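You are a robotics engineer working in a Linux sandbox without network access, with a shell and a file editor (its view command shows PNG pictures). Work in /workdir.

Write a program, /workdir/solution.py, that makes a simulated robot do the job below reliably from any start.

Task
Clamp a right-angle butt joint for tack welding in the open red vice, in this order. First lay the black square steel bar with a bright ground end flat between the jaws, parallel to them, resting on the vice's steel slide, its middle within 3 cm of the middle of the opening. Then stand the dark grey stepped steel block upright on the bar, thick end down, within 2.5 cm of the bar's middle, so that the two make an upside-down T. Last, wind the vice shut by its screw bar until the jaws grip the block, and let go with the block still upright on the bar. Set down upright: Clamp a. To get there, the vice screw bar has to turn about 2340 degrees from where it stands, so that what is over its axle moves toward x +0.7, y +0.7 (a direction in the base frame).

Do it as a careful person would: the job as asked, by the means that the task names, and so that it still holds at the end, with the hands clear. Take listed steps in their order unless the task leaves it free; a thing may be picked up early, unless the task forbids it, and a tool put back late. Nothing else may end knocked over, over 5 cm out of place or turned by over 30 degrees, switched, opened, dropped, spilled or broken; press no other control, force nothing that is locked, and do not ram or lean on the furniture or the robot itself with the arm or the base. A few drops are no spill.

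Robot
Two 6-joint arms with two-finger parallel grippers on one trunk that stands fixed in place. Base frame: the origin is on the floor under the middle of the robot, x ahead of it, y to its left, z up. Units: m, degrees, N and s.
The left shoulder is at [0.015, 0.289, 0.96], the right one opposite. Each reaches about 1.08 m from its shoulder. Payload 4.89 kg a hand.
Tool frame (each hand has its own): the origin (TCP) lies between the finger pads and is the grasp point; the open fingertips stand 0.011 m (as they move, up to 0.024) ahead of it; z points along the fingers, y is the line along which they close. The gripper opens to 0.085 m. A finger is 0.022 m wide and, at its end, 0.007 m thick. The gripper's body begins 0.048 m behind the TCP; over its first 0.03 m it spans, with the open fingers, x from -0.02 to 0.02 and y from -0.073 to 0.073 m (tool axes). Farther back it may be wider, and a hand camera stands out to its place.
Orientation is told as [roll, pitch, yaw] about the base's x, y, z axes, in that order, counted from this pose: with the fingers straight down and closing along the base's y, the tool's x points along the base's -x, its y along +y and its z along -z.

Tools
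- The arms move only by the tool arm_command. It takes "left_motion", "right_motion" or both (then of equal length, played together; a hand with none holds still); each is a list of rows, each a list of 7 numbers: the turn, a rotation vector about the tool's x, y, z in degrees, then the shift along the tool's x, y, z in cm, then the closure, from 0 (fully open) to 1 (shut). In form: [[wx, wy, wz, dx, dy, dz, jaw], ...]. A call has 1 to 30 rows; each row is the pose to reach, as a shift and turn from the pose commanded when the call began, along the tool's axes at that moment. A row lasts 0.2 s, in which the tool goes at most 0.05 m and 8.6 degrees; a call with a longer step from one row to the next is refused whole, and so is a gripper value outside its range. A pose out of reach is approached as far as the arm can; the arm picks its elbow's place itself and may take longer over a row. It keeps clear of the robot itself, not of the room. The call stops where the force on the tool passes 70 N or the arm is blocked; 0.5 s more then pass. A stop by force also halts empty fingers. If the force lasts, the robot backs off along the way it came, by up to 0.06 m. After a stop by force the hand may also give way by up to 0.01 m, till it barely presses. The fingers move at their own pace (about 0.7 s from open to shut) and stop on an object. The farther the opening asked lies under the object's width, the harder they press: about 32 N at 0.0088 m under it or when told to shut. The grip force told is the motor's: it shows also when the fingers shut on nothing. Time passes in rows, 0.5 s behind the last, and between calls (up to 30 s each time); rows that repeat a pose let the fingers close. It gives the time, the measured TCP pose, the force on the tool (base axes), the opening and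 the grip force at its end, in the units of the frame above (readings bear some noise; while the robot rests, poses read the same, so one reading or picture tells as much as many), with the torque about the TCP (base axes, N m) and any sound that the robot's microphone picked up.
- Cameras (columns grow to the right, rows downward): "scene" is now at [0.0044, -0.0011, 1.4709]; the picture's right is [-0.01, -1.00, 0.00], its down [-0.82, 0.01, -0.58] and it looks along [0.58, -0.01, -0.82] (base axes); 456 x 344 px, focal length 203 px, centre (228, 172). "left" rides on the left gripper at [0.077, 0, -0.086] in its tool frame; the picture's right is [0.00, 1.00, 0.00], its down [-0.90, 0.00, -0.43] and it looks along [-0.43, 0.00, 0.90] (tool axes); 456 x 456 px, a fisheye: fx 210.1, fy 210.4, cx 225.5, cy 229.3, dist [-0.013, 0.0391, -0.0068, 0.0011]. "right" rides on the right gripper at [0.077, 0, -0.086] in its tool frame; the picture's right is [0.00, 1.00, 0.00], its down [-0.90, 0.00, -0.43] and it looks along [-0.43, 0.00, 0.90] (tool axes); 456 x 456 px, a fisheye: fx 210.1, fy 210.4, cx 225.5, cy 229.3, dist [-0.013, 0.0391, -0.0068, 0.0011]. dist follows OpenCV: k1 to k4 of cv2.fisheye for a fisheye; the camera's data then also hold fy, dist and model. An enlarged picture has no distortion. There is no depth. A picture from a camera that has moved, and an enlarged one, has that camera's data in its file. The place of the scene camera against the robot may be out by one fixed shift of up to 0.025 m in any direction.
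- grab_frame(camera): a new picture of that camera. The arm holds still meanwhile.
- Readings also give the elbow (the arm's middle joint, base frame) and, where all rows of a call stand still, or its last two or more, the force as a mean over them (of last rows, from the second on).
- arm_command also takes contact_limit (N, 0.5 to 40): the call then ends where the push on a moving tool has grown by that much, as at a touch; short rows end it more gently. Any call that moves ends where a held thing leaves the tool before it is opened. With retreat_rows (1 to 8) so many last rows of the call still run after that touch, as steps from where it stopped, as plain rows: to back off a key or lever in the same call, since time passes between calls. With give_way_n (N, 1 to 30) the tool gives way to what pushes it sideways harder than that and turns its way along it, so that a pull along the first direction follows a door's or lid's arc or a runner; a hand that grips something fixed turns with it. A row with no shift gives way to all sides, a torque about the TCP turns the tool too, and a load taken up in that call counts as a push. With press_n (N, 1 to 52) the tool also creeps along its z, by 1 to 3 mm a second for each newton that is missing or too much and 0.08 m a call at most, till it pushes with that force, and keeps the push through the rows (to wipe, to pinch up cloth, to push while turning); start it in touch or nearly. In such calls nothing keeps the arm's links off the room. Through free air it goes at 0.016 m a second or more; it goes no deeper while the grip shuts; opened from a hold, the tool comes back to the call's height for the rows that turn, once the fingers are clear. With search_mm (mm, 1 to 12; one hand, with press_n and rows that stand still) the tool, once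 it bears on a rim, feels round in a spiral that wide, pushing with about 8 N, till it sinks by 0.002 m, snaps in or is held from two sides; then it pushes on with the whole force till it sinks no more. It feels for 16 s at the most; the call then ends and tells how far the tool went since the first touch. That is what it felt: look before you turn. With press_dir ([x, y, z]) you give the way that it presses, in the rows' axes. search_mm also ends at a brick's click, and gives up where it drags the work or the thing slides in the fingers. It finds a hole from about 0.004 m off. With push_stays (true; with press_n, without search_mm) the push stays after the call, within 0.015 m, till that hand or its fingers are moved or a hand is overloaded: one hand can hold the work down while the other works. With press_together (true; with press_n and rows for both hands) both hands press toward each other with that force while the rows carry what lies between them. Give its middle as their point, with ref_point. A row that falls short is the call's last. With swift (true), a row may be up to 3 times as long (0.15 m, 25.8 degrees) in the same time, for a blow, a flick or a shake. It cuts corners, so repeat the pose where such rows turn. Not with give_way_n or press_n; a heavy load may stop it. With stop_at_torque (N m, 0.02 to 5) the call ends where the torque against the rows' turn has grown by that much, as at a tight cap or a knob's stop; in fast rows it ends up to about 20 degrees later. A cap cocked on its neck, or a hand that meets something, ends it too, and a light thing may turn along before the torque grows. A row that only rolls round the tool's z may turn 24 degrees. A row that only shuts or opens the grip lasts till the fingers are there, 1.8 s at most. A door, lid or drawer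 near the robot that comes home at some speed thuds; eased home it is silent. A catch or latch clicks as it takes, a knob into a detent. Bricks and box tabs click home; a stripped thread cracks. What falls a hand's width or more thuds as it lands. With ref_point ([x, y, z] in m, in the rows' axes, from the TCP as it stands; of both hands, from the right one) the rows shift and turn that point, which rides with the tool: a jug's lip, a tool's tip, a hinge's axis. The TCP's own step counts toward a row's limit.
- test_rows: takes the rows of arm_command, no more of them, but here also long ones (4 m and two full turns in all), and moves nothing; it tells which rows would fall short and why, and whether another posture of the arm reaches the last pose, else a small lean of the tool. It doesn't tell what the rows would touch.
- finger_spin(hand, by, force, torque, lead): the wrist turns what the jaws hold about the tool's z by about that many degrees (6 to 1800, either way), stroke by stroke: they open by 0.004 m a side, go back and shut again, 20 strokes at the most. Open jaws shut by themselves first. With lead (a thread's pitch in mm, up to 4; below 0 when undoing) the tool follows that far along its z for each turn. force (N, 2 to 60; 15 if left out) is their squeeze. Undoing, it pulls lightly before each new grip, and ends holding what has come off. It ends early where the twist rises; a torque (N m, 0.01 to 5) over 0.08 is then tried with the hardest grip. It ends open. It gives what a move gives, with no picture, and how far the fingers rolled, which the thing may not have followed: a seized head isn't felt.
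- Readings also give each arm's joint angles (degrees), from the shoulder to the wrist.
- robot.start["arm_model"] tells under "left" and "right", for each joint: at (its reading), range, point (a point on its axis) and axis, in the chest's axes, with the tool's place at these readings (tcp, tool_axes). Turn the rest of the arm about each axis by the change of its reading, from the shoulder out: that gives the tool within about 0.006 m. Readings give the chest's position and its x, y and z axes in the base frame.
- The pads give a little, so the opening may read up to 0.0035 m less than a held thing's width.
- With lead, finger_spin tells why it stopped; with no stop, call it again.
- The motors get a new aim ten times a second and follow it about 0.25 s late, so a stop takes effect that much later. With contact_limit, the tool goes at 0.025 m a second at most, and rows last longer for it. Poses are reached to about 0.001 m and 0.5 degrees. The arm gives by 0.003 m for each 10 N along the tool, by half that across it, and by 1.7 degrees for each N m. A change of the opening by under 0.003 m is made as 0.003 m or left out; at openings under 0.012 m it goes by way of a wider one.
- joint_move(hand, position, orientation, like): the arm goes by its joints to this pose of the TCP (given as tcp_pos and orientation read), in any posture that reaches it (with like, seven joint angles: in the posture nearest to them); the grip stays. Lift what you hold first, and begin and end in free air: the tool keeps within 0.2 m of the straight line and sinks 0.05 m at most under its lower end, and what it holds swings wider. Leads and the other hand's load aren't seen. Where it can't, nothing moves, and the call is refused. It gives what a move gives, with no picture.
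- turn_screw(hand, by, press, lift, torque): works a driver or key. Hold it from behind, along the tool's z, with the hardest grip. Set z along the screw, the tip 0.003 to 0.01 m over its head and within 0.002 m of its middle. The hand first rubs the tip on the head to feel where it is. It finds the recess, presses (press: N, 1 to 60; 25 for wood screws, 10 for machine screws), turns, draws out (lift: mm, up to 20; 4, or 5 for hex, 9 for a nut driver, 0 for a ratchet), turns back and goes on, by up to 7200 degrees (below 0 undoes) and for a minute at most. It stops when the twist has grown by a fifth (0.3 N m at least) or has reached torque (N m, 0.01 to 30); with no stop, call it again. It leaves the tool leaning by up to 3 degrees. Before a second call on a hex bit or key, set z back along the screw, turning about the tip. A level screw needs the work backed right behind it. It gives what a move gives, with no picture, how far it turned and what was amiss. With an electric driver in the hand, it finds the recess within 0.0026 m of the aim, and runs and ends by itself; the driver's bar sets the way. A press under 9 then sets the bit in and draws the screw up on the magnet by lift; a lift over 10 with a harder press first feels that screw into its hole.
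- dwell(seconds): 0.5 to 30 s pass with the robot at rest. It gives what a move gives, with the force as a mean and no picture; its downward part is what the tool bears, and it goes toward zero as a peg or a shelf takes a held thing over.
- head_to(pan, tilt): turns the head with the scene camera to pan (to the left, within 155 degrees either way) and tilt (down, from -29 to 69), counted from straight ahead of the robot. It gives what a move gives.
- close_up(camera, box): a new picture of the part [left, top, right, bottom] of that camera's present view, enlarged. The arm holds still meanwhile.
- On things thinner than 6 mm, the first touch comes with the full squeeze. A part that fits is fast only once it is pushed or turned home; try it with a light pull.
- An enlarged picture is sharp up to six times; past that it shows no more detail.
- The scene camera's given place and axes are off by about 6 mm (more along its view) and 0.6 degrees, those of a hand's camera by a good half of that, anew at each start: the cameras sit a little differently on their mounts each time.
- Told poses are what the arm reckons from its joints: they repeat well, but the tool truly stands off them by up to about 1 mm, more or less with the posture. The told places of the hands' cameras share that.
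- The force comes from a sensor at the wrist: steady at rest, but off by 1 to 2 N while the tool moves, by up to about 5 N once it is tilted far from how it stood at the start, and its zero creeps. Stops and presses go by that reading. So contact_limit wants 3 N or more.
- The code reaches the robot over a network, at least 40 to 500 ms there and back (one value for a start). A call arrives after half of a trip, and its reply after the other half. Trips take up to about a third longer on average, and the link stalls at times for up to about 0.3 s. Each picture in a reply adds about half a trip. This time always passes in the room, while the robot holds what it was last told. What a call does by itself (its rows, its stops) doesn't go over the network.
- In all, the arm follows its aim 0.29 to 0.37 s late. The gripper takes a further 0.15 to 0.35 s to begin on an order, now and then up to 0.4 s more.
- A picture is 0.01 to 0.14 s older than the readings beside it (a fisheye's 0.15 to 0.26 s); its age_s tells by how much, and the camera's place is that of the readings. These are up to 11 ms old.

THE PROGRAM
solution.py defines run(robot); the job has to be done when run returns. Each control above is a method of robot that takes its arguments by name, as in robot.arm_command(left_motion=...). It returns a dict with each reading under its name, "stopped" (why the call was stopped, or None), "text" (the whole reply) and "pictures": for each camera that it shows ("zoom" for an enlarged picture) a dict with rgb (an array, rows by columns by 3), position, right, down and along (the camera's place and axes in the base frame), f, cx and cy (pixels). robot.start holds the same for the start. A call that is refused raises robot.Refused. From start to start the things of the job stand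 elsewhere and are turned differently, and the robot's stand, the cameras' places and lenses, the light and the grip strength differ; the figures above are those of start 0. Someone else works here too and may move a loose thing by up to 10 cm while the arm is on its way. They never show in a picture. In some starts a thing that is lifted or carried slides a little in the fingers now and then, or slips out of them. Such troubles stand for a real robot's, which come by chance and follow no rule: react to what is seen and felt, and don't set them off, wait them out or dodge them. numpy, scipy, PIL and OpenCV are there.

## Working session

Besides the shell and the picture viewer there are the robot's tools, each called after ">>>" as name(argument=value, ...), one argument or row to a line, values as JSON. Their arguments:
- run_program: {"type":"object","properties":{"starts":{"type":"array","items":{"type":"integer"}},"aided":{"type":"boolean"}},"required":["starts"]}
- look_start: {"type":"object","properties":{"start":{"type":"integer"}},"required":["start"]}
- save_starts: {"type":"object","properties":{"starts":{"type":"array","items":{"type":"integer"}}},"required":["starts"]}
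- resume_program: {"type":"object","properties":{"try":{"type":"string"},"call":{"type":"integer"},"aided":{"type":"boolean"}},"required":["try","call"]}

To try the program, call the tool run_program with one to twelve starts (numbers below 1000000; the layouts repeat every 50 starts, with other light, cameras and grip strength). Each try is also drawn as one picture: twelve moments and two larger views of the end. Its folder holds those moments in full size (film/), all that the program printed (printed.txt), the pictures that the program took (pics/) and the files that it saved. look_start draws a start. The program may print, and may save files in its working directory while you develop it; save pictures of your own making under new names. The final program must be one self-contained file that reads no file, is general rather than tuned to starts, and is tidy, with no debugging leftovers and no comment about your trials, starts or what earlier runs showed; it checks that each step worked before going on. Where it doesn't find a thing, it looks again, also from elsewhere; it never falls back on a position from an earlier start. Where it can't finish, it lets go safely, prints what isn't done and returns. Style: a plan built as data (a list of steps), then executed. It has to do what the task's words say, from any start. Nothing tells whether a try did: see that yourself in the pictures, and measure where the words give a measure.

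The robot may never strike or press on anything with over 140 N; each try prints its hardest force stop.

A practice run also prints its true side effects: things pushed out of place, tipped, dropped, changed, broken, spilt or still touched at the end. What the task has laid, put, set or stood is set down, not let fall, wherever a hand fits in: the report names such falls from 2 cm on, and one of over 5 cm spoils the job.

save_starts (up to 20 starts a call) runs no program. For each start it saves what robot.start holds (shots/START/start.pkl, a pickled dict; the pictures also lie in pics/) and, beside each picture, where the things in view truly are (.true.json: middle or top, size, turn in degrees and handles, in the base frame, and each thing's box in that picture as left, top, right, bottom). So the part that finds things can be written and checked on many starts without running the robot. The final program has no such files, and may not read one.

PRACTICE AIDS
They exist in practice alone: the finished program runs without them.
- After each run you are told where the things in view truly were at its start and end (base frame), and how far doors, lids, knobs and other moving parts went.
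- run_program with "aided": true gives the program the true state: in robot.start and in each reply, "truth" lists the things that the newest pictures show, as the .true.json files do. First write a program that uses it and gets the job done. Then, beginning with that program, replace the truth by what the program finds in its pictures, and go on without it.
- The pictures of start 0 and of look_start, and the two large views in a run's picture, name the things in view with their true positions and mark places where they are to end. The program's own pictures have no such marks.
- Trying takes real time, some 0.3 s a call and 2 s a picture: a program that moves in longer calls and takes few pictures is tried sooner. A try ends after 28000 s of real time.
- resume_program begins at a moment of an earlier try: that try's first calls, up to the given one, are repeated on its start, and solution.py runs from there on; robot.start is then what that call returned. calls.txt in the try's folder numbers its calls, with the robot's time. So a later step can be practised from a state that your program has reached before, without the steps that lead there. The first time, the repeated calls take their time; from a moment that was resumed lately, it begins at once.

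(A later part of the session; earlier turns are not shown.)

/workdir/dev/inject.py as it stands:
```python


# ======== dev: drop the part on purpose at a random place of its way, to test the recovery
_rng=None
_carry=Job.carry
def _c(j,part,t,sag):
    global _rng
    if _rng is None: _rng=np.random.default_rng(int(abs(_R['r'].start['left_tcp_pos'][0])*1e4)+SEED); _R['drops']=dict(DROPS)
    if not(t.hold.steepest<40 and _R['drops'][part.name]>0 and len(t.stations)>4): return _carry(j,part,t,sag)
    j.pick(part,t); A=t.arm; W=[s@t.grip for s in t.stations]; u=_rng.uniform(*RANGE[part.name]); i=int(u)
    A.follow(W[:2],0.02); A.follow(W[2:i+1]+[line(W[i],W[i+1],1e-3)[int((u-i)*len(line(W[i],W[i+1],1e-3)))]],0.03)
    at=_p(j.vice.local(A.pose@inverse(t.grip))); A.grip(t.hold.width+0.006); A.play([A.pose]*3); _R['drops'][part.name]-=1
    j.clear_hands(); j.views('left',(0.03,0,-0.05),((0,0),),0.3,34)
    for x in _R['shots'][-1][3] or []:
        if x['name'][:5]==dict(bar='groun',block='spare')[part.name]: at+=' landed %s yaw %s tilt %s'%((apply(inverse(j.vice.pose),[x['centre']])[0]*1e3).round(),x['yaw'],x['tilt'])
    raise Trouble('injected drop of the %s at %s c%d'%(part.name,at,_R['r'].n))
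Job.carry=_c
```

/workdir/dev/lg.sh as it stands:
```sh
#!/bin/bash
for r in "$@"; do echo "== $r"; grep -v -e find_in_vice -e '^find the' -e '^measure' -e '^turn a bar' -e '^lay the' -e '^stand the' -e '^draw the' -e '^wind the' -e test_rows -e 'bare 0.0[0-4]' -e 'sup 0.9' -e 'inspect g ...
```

```bash
cd /workdir; cp -r src src_030; dev/lg.sh 030_start{168,185,172,139} | grep -v -e 'vice 10' -e 'Not done' -e 'end$' -e 'stopped in row' -e 'inspect' 
```

```text
== 030_start168
t86 c68 survey 4 {'block': '(25.5,475.1,-81.0 h-166 t0)', 'bar': '(113.5,187.9,-108.0 h90 t0)'}
t99 c70 plan bar right h90 lean0 hold(0,33,8,t0) via(210,30) hi147 goal(-36,0) c-20
t127 c83 picked bar 0.0329 27.3
t139 c88 lower 1.1 [-0.6  0.9 -5.1] 0.0329
t176 c111 lower 0.1 [0.3 0.4 1.3] 0.0265
t206 c129 plan block left h-166 lean35 hold(0,36,3,t0) via(210,30) hi30 goal(210,30) c44
t232 c142 picked block 0.0361 27.9
t243 c145 lower 0.1 [-1.4  1.  -4.1] 0.0361
t256 c152 plan block right h149 lean0 hold(0,36,0,t0) via(210,30) hi180 goal(-51,-0) c-25
t282 c165 picked block 0.0361 28.1
t293 c169 lower 35.5 [ 0.8  0.1 -4. ] 0.0361
t342 c199 plan block left h-0 lean0 hold(0,36,0,t0) via(-51,0) hi30 goal(-51,0) c-36
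t357 c203 pick block d [ 15.7 -16.1   0. ] sup 0.59
  the block is not where it was seen
t411 c238 survey 4 {'bar': '(-53.0,0.0,-46.5 h90 t1)'}
t430 c249 survey 6 {'bar': '(-53.0,0.0,-46.5 h90 t1)'}
t469 c282 stray 8 block (-14.9,-0.4,5.5 h-180 t27)
t469 c282 survey 6 {'bar': '(-53.0,0.0,-46.5 h90 t1)', 'block': '(-14.9,-0.4,5.5 h-180 t27)'}
t504 c286 plan block right h0 lean0 hold(0,36,3,t0) via(130,0) hi93 goal(210,-0) c-3
t521 c290 pick block d [1.  1.6 0. ] sup 0.79
t523 c293 pick block d [-0.4 -0.1  0. ] sup 0.78
t532 c299 bare 0.201
  the fingers did not close squarely on the block
t588 c336 survey 4 {'bar': '(-53.3,0.2,-46.5 h91 t1)'}
t606 c347 survey 6 {'bar': '(-53.3,0.2,-46.5 h91 t1)'}
t647 c380 stray 8 block (-15.1,-0.1,5.4 h-180 t27)
t647 c380 survey 6 {'bar': '(-53.3,0.2,-46.5 h91 t1)', 'block': '(-15.1,-0.1,5.4 h-180 t27)'}
t683 c384 plan block right h-180 lean0 hold(0,36,3,t0) via(130,0) hi93 goal(210,-0) c-4
t712 c397 picked block 0.0361 27.1
t726 c402 lower -0.6 [ 0.7  0.8 -5. ] 0.0361
t739 c409 plan block right h-180 lean0 hold(0,36,0,t0) via(210,-0) hi180 goal(-51,0) c-28
t765 c422 picked block 0.0361 27.2
t774 c426 lower 32.7 [ 0.3  0.6 -5.2] 0.0361
The joint is clamped.
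== 030_start185
t100 c70 survey 4 {'block': '(59.2,466.9,-81.0 h159 t0)', 'bar': '(6.9,388.6,-108.0 h90 t0)'}
t113 c72 plan bar left h90 lean0 hold(0,33,8,t0) via(120,150) hi146 goal(-36,0) c-10
t137 c85 picked bar 0.0328 20.8
t140 c86 STOP at (65.3,264.2,-62.3 h-90 t180) [ 0.2  0.8 -0.3] 0.0
t199 c121 survey 4 {'block': '(59.3,466.9,-81.0 h159 t0)', 'bar': '(66.9,323.7,-108.0 h91 t0)'}
t212 c123 plan bar left h91 lean0 hold(0,33,8,t0) via(120,150) hi146 goal(-36,0) c-14
t227 c130 likeness -0.08
  the bar lies with another side up than before
t285 c165 survey 4 {'block': '(59.5,467.1,-81.0 h159 t0)', 'bar': '(67.1,323.7,-108.0 h91 t0)'}
t298 c167 plan bar left h-89 lean0 hold(0,33,-5,t0) via(120,210) hi36 goal(120,210) c-8
t319 c171 pick bar d [-1.2 -0.6  0. ] sup 0.89
t322 c174 pick bar d [-0.6 -0.5  0. ] sup 0.87
t322 c174 likeness -0.07
t331 c180 picked bar 0.0328 20.6
t336 c181 STOP at (77.8,281.0,-48.1 h154 t159) [-0.4  0.9  0.3] 0.0
t395 c216 survey 4 {'block': '(59.4,466.9,-81.0 h159 t0)', 'bar': '(90.7,291.9,-108.0 h137 t0)'}
t408 c218 plan bar left h-43 lean0 hold(0,33,8,t0) via(120,150) hi146 goal(-36,0) c-12
t423 c225 likeness -0.11
  the bar lies with another side up than before
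t482 c260 survey 4 {'block': '(59.4,467.0,-81.0 h159 t0)', 'bar': '(90.7,292.1,-108.0 h137 t0)'}
t495 c262 plan bar left h-43 lean0 hold(0,33,-5,t0) via(120,210) hi36 goal(120,210) c-13
t514 c269 likeness -0.11
t524 c275 picked bar 0.0328 20.8
t538 c279 lower -3.3 [-0.2  0.7 -5. ] 0.0328
t576 c302 survey 4 {'block': '(59.4,466.7,-81.0 h159 t0)', 'bar': '(109.1,209.2,-108.0 h-88 t0)'}
t589 c304 plan bar right h-88 lean0 hold(0,33,8,t0) via(210,30) hi146 goal(-36,0) c-19
t608 c311 pick bar d [0. 0. 0.] sup 0.00
  the bar is not where it was seen
t668 c346 survey 4 {'block': '(59.1,467.1,-81.0 h159 t0)', 'bar': '(62.5,182.5,-108.0 h-88 t0)'}
t680 c348 plan bar right h92 lean0 hold(0,33,8,t0) via(210,30) hi146 goal(-36,0) c-19
t699 c355 likeness -0.09
  the bar lies with another side up than before
t758 c390 survey 4 {'block': '(59.2,466.9,-81.0 h159 t0)', 'bar': '(62.7,182.4,-108.0 h-88 t0)'}
t771 c392 plan bar left h-88 lean0 hold(0,33,-5,t0) via(150,210) hi36 goal(150,210) c-22
t796 c399 likeness 0.01
t806 c405 picked bar 0.0328 21.1
t816 c408 lower -3.3 [-0.1  0.4 -2.9] 0.0328
t857 c431 survey 4 {'block': '(59.4,467.0,-81.0 h159 t0)', 'bar': '(139.6,209.6,-108.0 h-88 t0)'}
t870 c433 plan bar right h-88 lean0 hold(0,33,8,t0) via(210,30) hi146 goal(-36,0) c-20
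t891 c440 likeness 0.34
  the bar lies with another side up than before
t951 c475 survey 4 {'block': '(59.3,467.3,-81.0 h159 t0)', 'bar': '(139.6,209.7,-108.0 h-88 t0)'}
t964 c477 plan bar right h92 lean0 hold(0,33,-5,t0) via(270,30) hi36 goal(270,30) c-22
t989 c484 likeness 0.31
t1000 c490 picked bar 0.0328 20.1
t1010 c493 lower -2.6 [-1.1 -0.4 -8.9] 0.0328
t1045 c513 survey 4 {'block': '(59.3,467.0,-81.0 h159 t0)', 'bar': '(262.1,22.6,-108.0 h-43 t0)'}
t1058 c515 plan bar right h-43 lean0 hold(0,33,8,t0) via(210,-0) hi146 goal(-36,0) c-22
t1076 c522 likeness 0.93
t1086 c528 picked bar 0.0328 20.8
t1099 c533 lower 0.2 [ 0.6  1.4 -5.7] 0.0328
t1142 c556 lower -1.0 [-1.1  0.   1.3] 0.0259
t1175 c574 plan block left h-111 lean8 hold(0,30,3,t0) via(120,210) hi30 goal(120,210) c-6
t1191 c578 bare 0.088
t1204 c587 picked block 0.032 21.4
t1207 c588 STOP at (67.8,423.5,-39.1 h69 t171) [-0.6  0.7  0.8] 0.0173
t1210 c590 STOP at (26.2,381.8,152.7 h69 t171) [-1.2 -0.5 -1.7] 0.0
t1271 c625 survey 4 {'bar': '(-51.2,-0.7,-45.7 h-90 t0)', 'block': '(117.5,380.5,-109.0 h-171 t90)'}
t1281 c627 plan block left h-171 lean8 hold(0,36,3,t0) via(120,210) hi30 goal(120,210) c-33
t1314 c640 picked block 0.036 20.5
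t1324 c643 lower 0.1 [-2.3 -0.3 -4.6] 0.036
t1338 c650 plan block left h-81 lean35 hold(0,36,3,t0) via(120,210) hi58 goal(120,210) c30
t1369 c663 picked block 0.036 20.4
t1380 c666 lower 0.4 [-1.7  0.2 -1.4] 0.036
t1393 c673 plan block right h144 lean0 hold(0,36,0,t0) via(210,30) hi180 goal(-50,-1) c-17
t1424 c686 picked block 0.036 21.0
t1436 c690 lower 32.3 [-0.5  0.5 -4.6] 0.036
The joint is clamped.
== 030_start172
t109 c68 survey 4 {'block': '(120.6,309.4,-81.0 h-160 t0)', 'bar': '(67.9,320.0,-108.0 h90 t0)'}
t124 c70 plan bar left h-90 lean35 hold(-34,33,6,t0) via(180,180) hi5 goal(180,180) c92
t178 c83 picked bar 0.0327 24.5
t193 c86 lower 1.5 [ 2.3 -1.1 -1.2] 0.0327
t208 c93 plan bar right h-0 lean0 hold(0,33,8,t0) via(210,30) hi146 goal(-36,0) c-15
t229 c100 likeness 0.85
t239 c106 picked bar 0.0332 24.7
t243 c107 STOP at (197.9,86.5,-62.6 h124 t180) [ 0.1  0.6 -0.3] 0.0
t306 c142 survey 4 {'block': '(120.5,309.3,-81.0 h-160 t0)', 'bar': '(193.7,129.3,-108.0 h-29 t0)'}
t319 c144 plan bar right h-29 lean0 hold(0,33,8,t0) via(210,30) hi146 goal(-36,0) c-19
t339 c151 pick bar d [0. 0. 0.] sup 0.00
  the bar is not where it was seen
t402 c186 survey 4 {'block': '(120.7,309.3,-81.0 h-160 t0)', 'bar': '(226.5,221.4,-108.0 h-28 t0)'}
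t415 c188 plan bar right h-28 lean0 hold(0,33,8,t0) via(210,30) hi146 goal(-36,0) c-15
t433 c195 likeness 0.96
t444 c201 picked bar 0.0327 25.1
t459 c206 lower 0.2 [ 0.4  1.3 -6. ] 0.0327
t505 c229 lower 0.2 [-0.1 -0.6  1.7] 0.0259
t540 c247 plan block left h20 lean8 hold(0,36,0,t0) via(120,150) hi180 goal(-51,0) c-1
t568 c260 picked block 0.0359 24.4
t581 c264 lower 33.8 [-0.4 -0.4 -4.6] 0.0359
The joint is clamped.
== 030_start139
t87 c68 survey 4 {'block': '(51.7,421.3,-81.0 h176 t0)', 'bar': '(143.2,101.5,-108.0 h90 t0)'}
t100 c70 plan bar right h90 lean0 hold(0,33,8,t0) via(210,30) hi147 goal(-36,0) c-18
t127 c83 picked bar 0.0333 36.1
t139 c88 lower -0.2 [-0.4  1.1 -6.5] 0.0327
t177 c111 lower -0.0 [-0.8  0.3  0.5] 0.0264
t207 c129 plan block left h-4 lean8 hold(0,36,0,t0) via(120,150) hi180 goal(-51,0) c3
t231 c142 picked block 0.036 35.9
t237 c144 STOP at (117.0,149.6,76.0 h180 t172) [-0.4  0.2  0. ] 0.0
t289 c179 survey 4 {'bar': '(-53.7,0.3,-45.3 h90 t1)', 'block': '(121.2,149.4,-81.0 h-180 t0)'}
t299 c181 plan block right h0 lean0 hold(0,36,0,t0) via(210,30) hi180 goal(-51,0) c-21
t326 c194 picked block 0.036 35.9
t340 c199 lower 1.4 [-1.   0.  -4.8] 0.036
The joint is clamped.
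```

```bash
cd /workdir; ls; ls src src_030; diff -r src src_030 && echo same; wc -l src/*.py; cat dev/build.sh
```

```text
dev
pics
runs
shots
solution.py
src
src_025
src_027
src_029
src_030
start0
src:
p0_doc.py
p1_geometry.py
p2_shapes.py
p3_vision.py
p4_arm.py
p5_plan.py
p6_job.py

src_030:
p0_doc.py
p1_geometry.py
p2_shapes.py
p3_vision.py
p4_arm.py
p5_plan.py
p6_job.py
same
    6 src/p0_doc.py
  103 src/p1_geometry.py
   82 src/p2_shapes.py
  403 src/p3_vision.py
  146 src/p4_arm.py
  211 src/p5_plan.py
  466 src/p6_job.py
 1417 total
#!/bin/bash
cd /workdir && cat src/p*.py > solution.py && if [ "$1" = dev ]; then cat dev/hooks.py >> solution.py; fi
if [ -n "$2" ]; then echo "$2" >> solution.py; cat dev/inject.py >> solution.py; fi
python -m py_compile solution.py && rm -rf __pycache__ && wc -l solution.py
```

```bash
cd /workdir; cat src/p0_doc.py src/p1_geometry.py src/p2_shapes.py
```

```text
"""Clamp a right-angle butt joint in the red vice: lay the bar, stand the block on it, wind the jaws shut.

The things are found by fitting their shapes to the edges in the hand cameras' pictures. The job is the
list PLAN at the end of this file: each step has an action and a check, and run() always works on the
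first step whose check fails, so that whatever slips or is moved is fetched again.
"""
from collections import Counter, namedtuple
from contextlib import suppress
from functools import lru_cache
from itertools import product

import cv2
import numpy as np
from scipy import ndimage
from scipy.spatial import ConvexHull, cKDTree
from scipy.spatial.transform import Rotation

MM = 0.001


class Trouble(Exception):
    """A step did not go as it should; the message says what was seen or felt."""


class Impasse(Trouble):
    """A thing is not to be seen from any side, or no hand gets at it."""


# --------------------------------------------------------------------------- poses (4 x 4 matrices)

def make_pose(position, axes):
    pose = np.eye(4)
    pose[:3, :3], pose[:3, 3] = axes, position
    return pose


def shift(x=0.0, y=0.0, z=0.0):
    return make_pose((x, y, z), np.eye(3))


def turn(x=0.0, y=0.0, z=0.0):
    """The turn by a rotation vector in degrees."""
    return make_pose((0, 0, 0), Rotation.from_rotvec((x, y, z), degrees=True).as_matrix())


def apply(pose, points):
    return np.asarray(points) @ np.swapaxes(pose[..., :3, :3], -1, -2) + pose[..., None, :3, 3]


def inverse(pose):
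    return np.linalg.inv(pose)


def heading(direction):
    return np.degrees(np.arctan2(direction[1], direction[0]))


def levelled(pose):
    """The pose turned so that the axis nearest to the vertical is vertical."""
    axis = pose[:3, np.abs(pose[2, :3]).argmax()]
    upright = Rotation.align_vectors([(0, 0, np.sign(axis[2]))], [axis])[0]
    return make_pose(pose[:3, 3], upright.as_matrix() @ pose[:3, :3])


DOWN = turn(y=180)  # the tool with its fingers straight down, closing along y


# --------------------------------------------------------------------------- shapes of the things

Shade = namedtuple("Shade", "red light")
RED, BRIGHT, GREY, BLACK = Shade(1, 1), Shade(0, 2), Shade(0, 1), Shade(0, 0)


class Solid:
    """A convex piece, given by corners (x, half width in y, z) in mm, with points along its edges."""

    def __init__(self, shade, corners):
        self.shade = shade
        self.corners = MM * np.array([(x, side * y, z) for x, y, z in corners for side in (1, -1)])
        hull = ConvexHull(self.corners)
        self.planes = np.unique(hull.equations.round(6), axis=0)
        samples = []
        for i, triangle in enumerate(hull.simplices):
            for k, j in enumerate(hull.neighbors[i]):
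                normals = hull.equations[[i, j], :3]
                if j > i and normals[0] @ normals[1] < 0.999:
                    p, q = self.corners[np.delete(triangle, k)]
                    length = np.linalg.norm(q - p)
                    for along in np.arange(2.5 * MM, min(length, 0.2) - 2 * MM, 3 * MM):
                        samples.append([p + (q - p) * along / length, (q - p) / length, *normals])
        self.edges = np.array(samples).reshape(-1, 4, 3)

    def holds(self, points, margin=0.0):
        return (points @ self.planes[:, :3].T + self.planes[:, 3]).max(axis=-1) <= margin

    def distances(self, origin, rays):
        """How far each ray runs till it meets the solid; infinite where it misses."""
        rate = rays @ self.planes[:, :3].T + 1e-12
        run = -(self.planes[:, :3] @ origin + self.planes[:, 3]) / rate
        enter = np.where(rate < 0, run, 0).max(axis=1)
        leave = np.where(rate > 0, run, np.inf).min(axis=1)
        return np.where(enter < leave, enter, np.inf)


def box(shade, x0, x1, half, z0, z1):
    return Solid(shade, [(x, half, z) for x in (x0, x1) for z in (z0, z1)])


Body = namedtuple("Body", "solids pose")

# The vice's frame lies at the middle of the fixed jaw's top edge, x pointing away from the screw bar, z up.
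# The moving jaw's frame is the same, shifted back by the gap.
BENCH_Z, SLIDE_Z, AXLE_Z, BENCH_EDGE_X = -124.5 * MM, -63 * MM, -78.5 * MM, -10 * MM
FIXED_JAW = [
    box(GREY, 0, 7.5, 71, -22, 0),
    box(RED, 7.5, 25, 70.5, -26, -1),
    Solid(RED, [(8, 37.5, 0), (36, 37.5, 0), (52, 38, -57), (8, 38, -57)]),
    box(RED, 8, 113.5, 39.5, -124.5, -56.5),
    Solid(RED, [(x, y, z) for z in (-124.5, -112)
                for x, y in ((-8.5, 67), (-3.5, 79.5), (8.5, 84.5), (103, 84.5), (115, 79.5), (120, 67))])]
MOVING_JAW = [
    box(GREY, -7.5, 0, 71, -22, 0),
    box(RED, -25, -7.5, 70.5, -26, -1),
    Solid(RED, [(-8, 36.5, 0), (-33.5, 36.5, 0), (-55, 35.5, -55), (-55, 35.5, -95), (-8, 36, -95)]),
    box(GREY, -10, 90, 21.5, -94, -63)]
BENCH_TOP = Body([box(BRIGHT, -10, 800, 900, -150, -124.5)], shift(y=0.785))
SCREW_BAR_X, THREAD_PITCH = -75 * MM, 6 * MM
SCREW_BAR_SWEEP = [box(GREY, -87, -55, 80, -160, 2)]


def section(x, half, chamfer):
    return [(x, y, side * z) for side in (1, -1) for y, z in ((half, half - chamfer), (half - chamfer, half))]


# A part's frame lies at its middle. Its rests are the ways it can lie on the bench, the proper one first.
Part = namedtuple("Part", "name solids half rests")
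PROPER = np.eye(4)
BAR = Part(
    "bar",
    [Solid(BLACK, section(-48.8, 16, 3.7) + section(38.3, 16, 3.7) + section(48.7, 10, 2)),
     Solid(BRIGHT, section(-48.8, 15.5, 3.7) + section(-49.8, 14.5, 3.7))],
    MM * np.array([49.5, 16.5, 16.5]),
    [PROPER, turn(y=-90)])
BLOCK = Part(
    "block",
    [box(GREY, -15, 15.2, 17.5, -43.5, 3.7),
     Solid(GREY, [(-15.2, 17.5, 3.7), (3.9, 17.5, 3.7), (-15.6, 17.5, 42.2), (-2.5, 17.5, 37.6)])],
    MM * np.array([15.5, 18, 43.5]),
    [PROPER, turn(y=90), turn(y=-90), turn(x=90), turn(x=-90)])


def resting(part, rest):
    """A part's pose in one of its rests, above the point of the surface that bears it."""
    return shift(z=np.abs(rest[2, :3]) @ part.half) @ rest


def holds(solids, points, margin=0.0):
    return np.any([solid.holds(points, margin) for solid in solids], axis=0)


def lattice(*axes):
    return np.stack(np.meshgrid(*axes, indexing="ij"), axis=-1)


def fill(body, step=3 * MM):
    """Points all over a body's surface."""
    clouds = []
    for solid in body.solids:
        spans = zip(solid.corners.min(axis=0), solid.corners.max(axis=0))
        points = lattice(*(np.linspace(low, high, int((high - low) / step) + 2) for low, high in spans)).reshape(-1, 3)
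        clouds.append(points[solid.holds(points, 0.5 * MM) & ~solid.holds(points, -step)])
    return apply(body.pose, np.vstack(clouds))


class Vice(namedtuple("Vice", "pose gap")):
    """The vice as it stands: its frame and the gap between its jaws."""

    def at(self, x=0.0, y=0.0, z=0.0):
        return self.pose @ shift(x, y, z)

    def jaws(self):
        return [Body(FIXED_JAW, self.pose), Body(MOVING_JAW, self.at(-self.gap))]

    def with_bench(self):
        return [*self.jaws(), Body(BENCH_TOP.solids, self.pose @ BENCH_TOP.pose)]

    def local(self, pose):
        return inverse(self.pose) @ pose

    def in_gap(self, pose):
        return bool(self.local(pose)[0, 3] < BENCH_EDGE_X)
```

```bash
cd /workdir; cat src/p3_vision.py
```

```text
# --------------------------------------------------------------------------- pictures

class Picture:
    """An enlarged (distortion-free) picture with its camera."""

    def __init__(self, shot, camera):
        self.camera = camera
        self.rgb = cv2.GaussianBlur(shot["rgb"].astype(np.float32), (0, 0), 0.8)
        self.told = make_pose(shot["position"], np.column_stack([shot["right"], shot["down"], shot["along"]]))
        self.eye = self.told
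        self.focal, self.centre = shot["f"], np.array([shot["cx"], shot["cy"]]) - 0.5

    def project(self, points):
        local = apply(inverse(self.eye), points)
        return self.centre + self.focal * local[..., :2] / np.maximum(local[..., 2:], 1e-3)

    def rays(self, pixels):
        flat = (pixels - self.centre) / self.focal
        rays = np.column_stack([flat, np.ones(len(flat))]) @ self.eye[:3, :3].T
        return rays / np.linalg.norm(rays, axis=1, keepdims=True)

    def shows(self, pixels):
        """Whether pixels lie in the picture and are not covered by the camera's own open fingers."""
        inside = np.all((pixels >= 2) & (pixels <= np.array(self.rgb.shape[1::-1]) - 3), axis=-1)
        if self.camera == "scene":
            return inside
        u, v = np.moveaxis((pixels - self.centre) / self.focal, -1, 0)
        return inside & (v < 0.6) & ((v < 0.12) | (np.abs(u) < 0.27))


def sample(image, pixels):
    """The image's values at pixels given as an array of rows by columns by 2."""
    return cv2.remap(image, pixels.astype(np.float32), None, cv2.INTER_LINEAR, borderMode=cv2.BORDER_REPLICATE)


def first_hits(picture, pixels, bodies):
    """For each pixel, the number of the solid that it shows (-1 for none), that solid's shade and its distance."""
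    rays = picture.rays(pixels)
    runs, shades = [np.full(len(rays), 9.0)], [GREY]
    for solids, pose in bodies:
        origin, local = (inverse(pose) @ picture.eye)[:3, 3], rays @ pose[:3, :3]
        runs += [solid.distances(origin, local) for solid in solids]
        shades += [solid.shade for solid in solids]
    nearest = np.argmin(runs, axis=0)
    return nearest - 1, np.array(shades)[nearest], np.min(runs, axis=0)


def outline(picture, bodies, backdrop):
    """The visible rim points of the bodies where the shade changes.

    Gives for each its body, its place on that body, its pixel, the outward normal in the picture
    and the step in shade from outside to inside.
    """
    found = []
    for number, (index, solid) in enumerate((i, s) for i, body in enumerate(bodies) for s in body.solids):
        pose = bodies[index].pose
        point, along, first, second = np.moveaxis(solid.edges, 1, 0)
        sight = (inverse(pose) @ picture.eye)[:3, 3] - point
        rim = np.sum(first * sight, axis=1) * np.sum(second * sight, axis=1) < 0
        point, along, outward = point[rim], along[rim], (first + second)[rim]
        pixel, ahead, outside = picture.project(apply(pose, [point, point + MM * along, point + MM * outward]))
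        normal = (ahead - pixel) @ [[0, 1], [-1, 0]]
        normal *= (np.sign(np.sum(normal * (outside - pixel), axis=1)) / np.linalg.norm(normal, axis=1))[:, None]
        found.append(np.column_stack([np.full((len(point), 2), (index, number)), point, pixel, normal]))
    found = np.vstack(found)
    found = found[picture.shows(found[:, 5:7])]
    pixel, normal = found[:, 5:7], found[:, 7:9]
    solid, inner, _ = first_hits(picture, pixel - 2 * normal, [*bodies, *backdrop])
    _, outer, _ = first_hits(picture, pixel + 2 * normal, [*bodies, *backdrop])
    keep = (solid == found[:, 1]) & np.any(inner != outer, axis=1)
    return found[keep, 0].astype(int), found[keep, 2:5], pixel[keep], normal[keep], np.sign(inner - outer)[keep]


def find_edges(picture, pixel, normal, step, reach):
    """How far along its normal each rim point finds its edge in the picture; NaN where it finds none."""
    offsets = np.arange(-reach - 2.5, reach + 2.6, 0.5)
    red, green, _ = np.moveaxis(sample(picture.rgb, pixel[:, None] + offsets[:, None] * normal[:, None]), -1, 0)
    by_red = step[:, :1] != 0
    cue = np.where(by_red, step[:, :1] * (red - green), step[:, 1:] * (red + green))
    fall = cue[:, :-4] - cue[:, 4:]
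    level = (red + green)[:, :-4] + (red + green)[:, 4:] + 20
    offsets, rows = offsets[2:-2], np.arange(len(pixel))
    peak = (fall[:, 1:-1] >= fall[:, :-2]) & (fall[:, 1:-1] > fall[:, 2:])
    merit = peak * (fall / level)[:, 1:-1] * np.exp(-0.5 * (offsets[1:-1] / reach) ** 2)
    best = merit.argmax(axis=1) + 1
    before, at, after = fall[rows, best - 1], fall[rows, best], fall[rows, best + 1]
    offset = offsets[best] + 0.25 * (before - after) / np.minimum(before - 2 * at + after, -1e-6)
    return np.where(merit.max(axis=1) > 0.04, offset, np.nan)


def track(pictures, model, guess, spread, backdrop, reaches):
    """Fit a model's parameters so that its outline lies on the edges in the pictures.

    model(parameters) gives the bodies, and may move the pictures' eyes. The search for edges
    narrows through the reaches (mm). Gives the parameters and the share of the outline found.
    """
    guess, spread = np.array(guess, float), np.array(spread, float)
    values = guess.copy()
    for reach in reaches:
        bodies, matches, sought = model(values), [], 0
        for picture in pictures:
            owner, point, pixel, normal, step = outline(picture, bodies, backdrop)
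            if len(owner):
                scale = MM * picture.focal / np.linalg.norm(bodies[0].pose[:3, 3] - picture.eye[:3, 3])
                offset = find_edges(picture, pixel, normal, step, max(2, round(reach * scale)))
                hit = np.isfinite(offset)
                edge = pixel[hit] + offset[hit, None] * normal[hit]
                matches.append((picture, owner[hit], point[hit], edge, normal[hit] / max(scale, 1.0)))
                sought += len(owner)
        if not matches:
            return guess, 0.0

        def misfit(values):
            poses = np.array([body.pose for body in model(values)])
            return np.concatenate([
                np.sum((picture.project(apply(poses[owner], point[:, None])[:, 0]) - edge) * normal, axis=1)
                for picture, owner, point, edge, normal in matches])

        for _ in range(3):
            error = misfit(values)
            slopes = np.column_stack([(misfit(values + nudge) - error) / 0.01 for nudge in np.diag(0.01 * spread)])
            weighed = slopes.T * 0.2 / (1 + (error / (0.3 * reach)) ** 2)
            values = values - spread * np.linalg.solve(weighed @ slopes + np.eye(len(values)),
                                                       weighed @ error + (values - guess) / spread)
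    return values, np.sum(np.exp(-0.5 * (misfit(values) / 1.2) ** 2)) / sought


def silhouette(picture, bodies):
    mask = np.zeros(picture.rgb.shape[:2], np.uint8)
    for solids, pose in bodies:
        for solid in solids:
            corners = np.clip(picture.project(apply(pose, solid.corners)), -5000, 5000)
            cv2.fillConvexPoly(mask, cv2.convexHull(corners.round().astype(np.int32)), 1)
    return mask


def middle_of(mask):
    return np.argwhere(mask).mean(axis=0)[::-1]


def meet_level(picture, pixel, height):
    """Where a pixel's ray meets a level plane."""
    ray, eye = picture.rays(np.array([pixel]))[0], picture.eye[:3, 3]
    return eye + ray * (height - eye[2]) / min(ray[2], -0.1)


# --------------------------------------------------------------------------- finding the vice

def red_mask(picture):
    red, green, blue = np.moveaxis(picture.rgb, -1, 0)
    return ((red > 1.6 * green + 8) & (red > 1.5 * blue + 8) & (green < 1.5 * blue + 8)).astype(np.uint8)


def red_patch(picture, distance):
    """The mask of the largest group of red pixels, if it can be the vice seen from about that distance."""
    mask = red_mask(picture)
    scale = picture.focal / distance
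    groups, count = ndimage.label(cv2.dilate(mask, np.ones((int(0.07 * scale),) * 2, np.uint8)))
    areas = np.bincount(groups[mask > 0], minlength=count + 1)
    return (groups == areas.argmax()) & (mask > 0) if areas.max() > (0.06 * scale) ** 2 else None


def rough_vice(picture, mask, middle):
    """The vice's pose from its red patch in a picture from above, given about where the middle of its red is."""
    fits = []
    for yaw in range(0, 360, 5):
        vice = Vice(shift(*middle) @ turn(z=yaw) @ shift(z=0.05), 0.06)
        for _ in range(2):
            drawn = silhouette(picture, [Body([s for s in solids if s.shade == RED], pose)
                                         for solids, pose in vice.jaws()]) > 0
            if drawn.any():
                there, here = (meet_level(picture, middle_of(m), middle[2]) for m in (mask, drawn))
                vice = Vice(shift(*(there - here)) @ vice.pose, vice.gap)
        fits.append((np.sum(drawn & mask) / np.sum(drawn | mask), yaw, vice))
    tries = [fit_vice([picture], vice, {}, (20, 20, 12, 12, 8, 5, 3)) for *_, vice in sorted(fits)[-4:]]
    return max(tries, key=lambda result: result[2])


def fit_vice(pictures, vice, mounts, reaches):
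    """Refine the vice's pose and gap, and with them how the named cameras sit on their mounts."""
    def unpack(values):
        moved = {camera: shift(*row[:3]) @ turn(*row[3:]) for camera, row in zip(mounts, values[5:].reshape(-1, 6))}
        return Vice(vice.at(*values[:3]) @ turn(z=values[3]), values[4]), moved

    def model(values):
        found, moved = unpack(values)
        for picture in pictures:
            if picture.camera in moved:
                picture.eye = picture.told @ moved[picture.camera]
        return found.jaws()

    values, support = track(pictures, model, [0, 0, 0, 0, vice.gap] + [0] * 6 * len(mounts),
                            [0.02, 0.02, 0.02, 5, 0.02] + ([3 * MM] * 3 + [0.3] * 3) * len(mounts), [], reaches)
    return *unpack(values), support


# --------------------------------------------------------------------------- finding the parts

def fit_part(pictures, part, pose, backdrop, reaches=(12, 6, 3, 2), loose=False):
    """Refine a part's pose on the level that it rests on or, if loose, in all directions."""
    def moved(values):
        x, y, yaw, z, roll, pitch = np.pad(values, (0, 6 - len(values)))
        return shift(*pose[:3, 3] + (x, y, z)) @ turn(roll, pitch, yaw) @ make_pose((0, 0, 0), pose[:3, :3])

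    spread = [0.015, 0.015, 10, 3 * MM, 3, 3][:6 if loose else 3]
    values, support = track(pictures, lambda values: [Body(part.solids, moved(values))],
                            np.zeros(len(spread)), spread, backdrop, reaches)
    return moved(values), support


def bar_markings(picture, pose):
    """The spots of scale on the bar's top side, as an even picture of that side."""
    points = apply(pose, lattice(np.arange(-44, 31, 0.5), np.arange(-12, 12.1, 0.5), [16])[:, :, 0] * MM)
    patch = np.log(sample(picture.rgb, picture.project(points))[..., 0] + 5)
    return ndimage.gaussian_filter(patch, 2.5) - ndimage.gaussian_filter(patch, (20, 2.5))


def likeness(first, second):
    """How alike two markings are, from -1 to 1, allowing for a small shift between them."""
    return cv2.matchTemplate(first, second[6:-6, 4:-4], cv2.TM_CCOEFF_NORMED).max()


def bench_mask(picture, vice):
    """Where a picture shows the bare bench, whose colour is taken from around the vice."""
    red, green, blue = np.moveaxis(cv2.GaussianBlur(picture.rgb, (0, 0), 0.8), -1, 0)
    light = (red + green) / 2
    tan, plain = light - blue, red - green < 0.3 * light
    spots = lattice(np.arange(0, 0.3, 0.01), np.arange(-0.1, 0.6, 0.01), [BENCH_Z]).reshape(-1, 3)
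    pixels = picture.project(apply(vice.pose, spots))
    probe = tuple(pixels[picture.shows(pixels)].round().astype(int).T[::-1])
    if not plain[probe].any():
        return np.zeros(plain.shape, np.uint8)
    usual_light, usual_tan = (np.percentile(image[probe][plain[probe]], 60) for image in (light, tan))
    mask = plain & (light > 0.4 * usual_light) & (tan > 0.42 * usual_tan) & (tan / usual_tan < 2 * light / usual_light)
    return large_patches(ndimage.binary_opening(mask, np.ones((3, 3))), 600).astype(np.uint8)


def bare_share(picture, body, vice):
    """How much of a body's place in a picture shows the bench instead; bright steel is left out, as it mirrors it."""
    mirrors = silhouette(picture, [Body([solid for solid in body.solids if solid.shade == BRIGHT], body.pose)])
    place = cv2.erode(silhouette(picture, [body]) & ~mirrors, np.ones((13, 13), np.uint8))
    return np.sum(bench_mask(picture, vice) & place) / max(place.sum(), 1)


def large_patches(mask, area):
    patches, _ = ndimage.label(mask)
    return mask & (np.bincount(patches.ravel())[patches] > area)


class Search:
    """A search for a part in any attitude on, in or against the vice, where it hides bench or red paint."""

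    CELL, CORNER = 4 * MM, np.array([-0.12, -0.17, BENCH_Z - 0.01])

    def __init__(self, pictures, part, vice, known):
        self.pictures, self.part, self.vice, self.backdrop = pictures, part, vice, vice.with_bench() + known
        self.maps = [self.compare(picture) for picture in pictures]
        self.cells = self.CORNER + self.CELL * lattice(np.arange(80), np.arange(86), np.arange(60))
        votes = [self.votes(picture, *maps) for picture, maps in zip(pictures, self.maps)]
        taken = [holds(solids, apply(inverse(vice.local(pose)), self.cells)) for solids, pose in self.backdrop]
        self.filled = np.where(np.any(taken, axis=0) | (np.min(votes, axis=0) < 0), -3.0, np.sum(votes, axis=0))

    def compare(self, picture):
        """Each pixel's vote (-1 where bench or paint shows, 1 where it should) and its distance to the backdrop."""
        size = picture.rgb.shape[:2]
        pixels = lattice(*map(np.arange, size))[..., ::-1].reshape(-1, 2)
        _, shade, depth = first_hits(picture, pixels, self.backdrop)
        expected = np.all(shade == RED, axis=1) | np.all(shade == BRIGHT, axis=1)
        bare = (bench_mask(picture, self.vice) | red_mask(picture)).ravel()
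        return (np.where(bare, -1, expected) * picture.shows(pixels)).reshape(size), depth.reshape(size)

    def votes(self, picture, vote, depth):
        """A picture's votes for the cells that lie before the backdrop."""
        points = apply(self.vice.pose, self.cells)
        pixels = np.clip(picture.project(points).round().astype(int), 0, np.array(vote.shape[::-1]) - 1)
        column, row = np.moveaxis(pixels, -1, 0)
        return vote[row, column] * (np.linalg.norm(points - picture.eye[:3, 3], axis=-1) < depth[row, column] - 2 * MM)

    def guesses(self):
        """Poses that start at random and climb, by random steps, to where they lie in filled space."""
        random, probes = np.random.default_rng(0), fill(Body(self.part.solids, np.eye(4)), 10 * MM)
        seeds = self.cells[ndimage.uniform_filter(self.filled, 5) > 1]
        if not len(seeds):
            return []

        def merits(poses):
            places = (apply(poses, probes) - self.CORNER) / self.CELL
            return ndimage.map_coordinates(self.filled, places.T, order=1, cval=-3).mean(axis=0)

        poses = np.tile(np.eye(4), (400, 1, 1))
        poses[:, :3, 3] = random.choice(seeds, len(poses))
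        for spread in np.geomspace(1, 0.04, 100):
            moved = poses.copy()
            moved[:, :3, 3] += random.normal(0, 0.015 * spread, (len(poses), 3))
            moved[:, :3, :3] @= Rotation.from_rotvec(random.normal(0, spread, (len(poses), 3))).as_matrix()
            poses = np.where((merits(moved) > merits(poses))[:, None, None], moved, poses)
        return sorted(self.vice.pose @ poses[np.argsort(merits(poses))[100:]], key=self.explained)[-57::4]

    def explained(self, pose):
        """The sum of the votes that the part would cover in this pose."""
        total, body = 0, Body(self.part.solids, pose)
        for picture, (vote, depth) in zip(self.pictures, self.maps):
            row, column = np.nonzero(silhouette(picture, [body]))
            *_, distance = first_hits(picture, np.column_stack([column, row]), [body])
            total += vote[row, column] @ (distance < depth[row, column])
        return total

    def pose(self):
        """The part's pose, or None if it is not seen. Each guess is also tried levelled, and turned over."""
        half_turn = turn(*180 * np.eye(3)[self.part.half.argmax()])
        guesses = [pose for guess in self.guesses() for pose in (guess, guess @ half_turn)]
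        fits = [fit_part(self.pictures, self.part, pose, self.backdrop, (10, 6, 4, 3, 2), loose=True)
                for pose in (*guesses, *map(levelled, guesses))]
        fits = [(support * self.explained(pose), pose) for pose, support in fits if support > 0.55]
        if not fits:
            return None
        _, best = max(fits, key=lambda fit: fit[0])
        pose, _ = fit_part(self.pictures, self.part, best, self.backdrop, (4, 3, 2), loose=True)
        rolls = range(0, 360, 90) if self.part is BAR else [0]
        return max((pose @ turn(x=roll) for roll in rolls), key=lambda rolled: rolled[2, 2])


class Survey:
    """What stands on the bench. Space counts as free where a camera sees the bench through it."""

    CELL = 4 * MM
    LOW = np.arange(4, 101, 8) * MM
    HIGH = np.arange(115, 191, 15) * MM

    def __init__(self, pictures, vice, known):
        self.pictures, self.vice = pictures, vice
        self.xs, self.ys = np.arange(-0.04, 0.52, self.CELL), np.arange(-0.2, 0.68, self.CELL)
        self.masks = [bench_mask(picture, vice) for picture in pictures]
        bare = ndimage.binary_opening(~self.carve(self.masks, [0.0])[..., 0], np.ones((3, 3)))
        self.on_bench = (self.xs[:, None] > BENCH_EDGE_X) & (self.ys > self.ys[bare.any(axis=0)].min())
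        self.poses = known | self.find([part for part in (BAR, BLOCK) if part.name not in known])
        self.clutter = self.find_clutter()

    def cells(self, heights):
        return lattice(self.xs, self.ys, BENCH_Z + np.array(heights))

    def carve(self, masks, heights):
        """For the cells at these heights over the bench, whether they may be filled."""
        points = apply(self.vice.pose, self.cells(heights).reshape(len(self.xs), -1, 3))
        free = [cv2.remap(mask, picture.project(points).astype(np.float32), None, cv2.INTER_NEAREST)
                for picture, mask in zip(self.pictures, masks)]
        return ~np.any(free, axis=0).reshape(len(self.xs), len(self.ys), -1)

    def guesses(self, part, rest, layers):
        """Poses in one rest where the filled cells have the part's shape, with free space around."""
        span = np.arange(-17, 18) * self.CELL
        stencil, yaws, scores = lattice(span, span, self.LOW).reshape(-1, 3), range(0, 360, 15), []
        for yaw in yaws:
            points = apply(inverse(turn(z=yaw) @ resting(part, rest)), stencil)
            inside = holds(part.solids, points)
            around = holds(part.solids, points, 14 * MM) & ~holds(part.solids, points, 3 * MM)
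            weights = (inside / inside.sum() - around / around.sum()).reshape(len(span), len(span), -1)
            scores.append(sum(cv2.filter2D(layer, -1, kernel)
                              for layer, kernel in zip(layers, np.moveaxis(weights, 2, 0)) if kernel.any()))
        scores = np.array(scores)
        peaks = np.argwhere((scores == ndimage.maximum_filter(scores, (3, 15, 15), mode="wrap")) & (scores > 0.45))
        return [self.vice.at(self.xs[i], self.ys[j], BENCH_Z) @ turn(z=yaws[k]) @ resting(part, rest)
                for k, i, j in sorted(peaks, key=lambda peak: -scores[tuple(peak)])[:8]]

    def find(self, parts):
        """The poses of those of the parts that are seen on the bench, by name."""
        filled = self.carve(self.masks, self.LOW) & self.on_bench[..., None]
        filled &= ~holds(FIXED_JAW, self.cells(self.LOW), 2 * MM)
        layers = [np.ascontiguousarray(layer, np.float32) for layer in np.moveaxis(filled, 2, 0)]
        fits = [(*fit_part(self.pictures, part, pose, self.vice.with_bench(), (8, 4, 2)), part)
                for part in parts for rest in part.rests for pose in self.guesses(part, rest, layers)]
        poses = {}
        for pose, support, part in sorted(fits, key=lambda fit: -fit[1]):
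            taken = any(np.linalg.norm(pose[:2, 3] - other[:2, 3]) < 0.025 for other in poses.values())
            if support > 0.6 and part.name not in poses and not taken:
                poses[part.name] = fit_part(self.pictures, part, pose, self.vice.with_bench(), (4, 2))[0]
        return poses

    def parts(self, but):
        return [part for part in (BAR, BLOCK) if part.name in self.poses and part is not but]

    def bodies(self, but=None):
        return [Body(part.solids, self.poses[part.name]) for part in self.parts(but)]

    def find_clutter(self):
        """Points for all else on the bench: tall things with room for their knobs, and the footprints of low ones."""
        known = [*self.vice.jaws(), *self.bodies()]
        masks = [mask | cv2.dilate(silhouette(picture, known), np.ones((9, 9), np.uint8))
                 for picture, mask in zip(self.pictures, self.masks)]
        filled = self.carve(masks, [*self.LOW, *self.HIGH])
        low = large_patches(filled[..., 0] & ndimage.binary_erosion(self.on_bench, iterations=3), 40)
        tall = ndimage.binary_dilation(low & filled.all(axis=2), iterations=4)
        points = [self.cells([0.0, 0.02, 0.04])[low], self.cells(np.arange(0, 0.33, 8 * MM))[tall]]
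        return apply(self.vice.pose, np.vstack([cloud.reshape(-1, 3) for cloud in points]))

    def obstacles(self, but):
        """A tree of points on everything that a hand or a load has to keep clear of."""
        sweep = Body(SCREW_BAR_SWEEP, self.vice.at(-self.vice.gap))
        bounds = [Body([box(GREY, -x, x, y, -z, z)], self.poses[part.name])
                  for part in self.parts(but) for x, y, z in [part.half / MM]]
        return cKDTree(np.vstack([self.clutter, *map(fill, [*self.vice.jaws(), sweep, *bounds])]))
```

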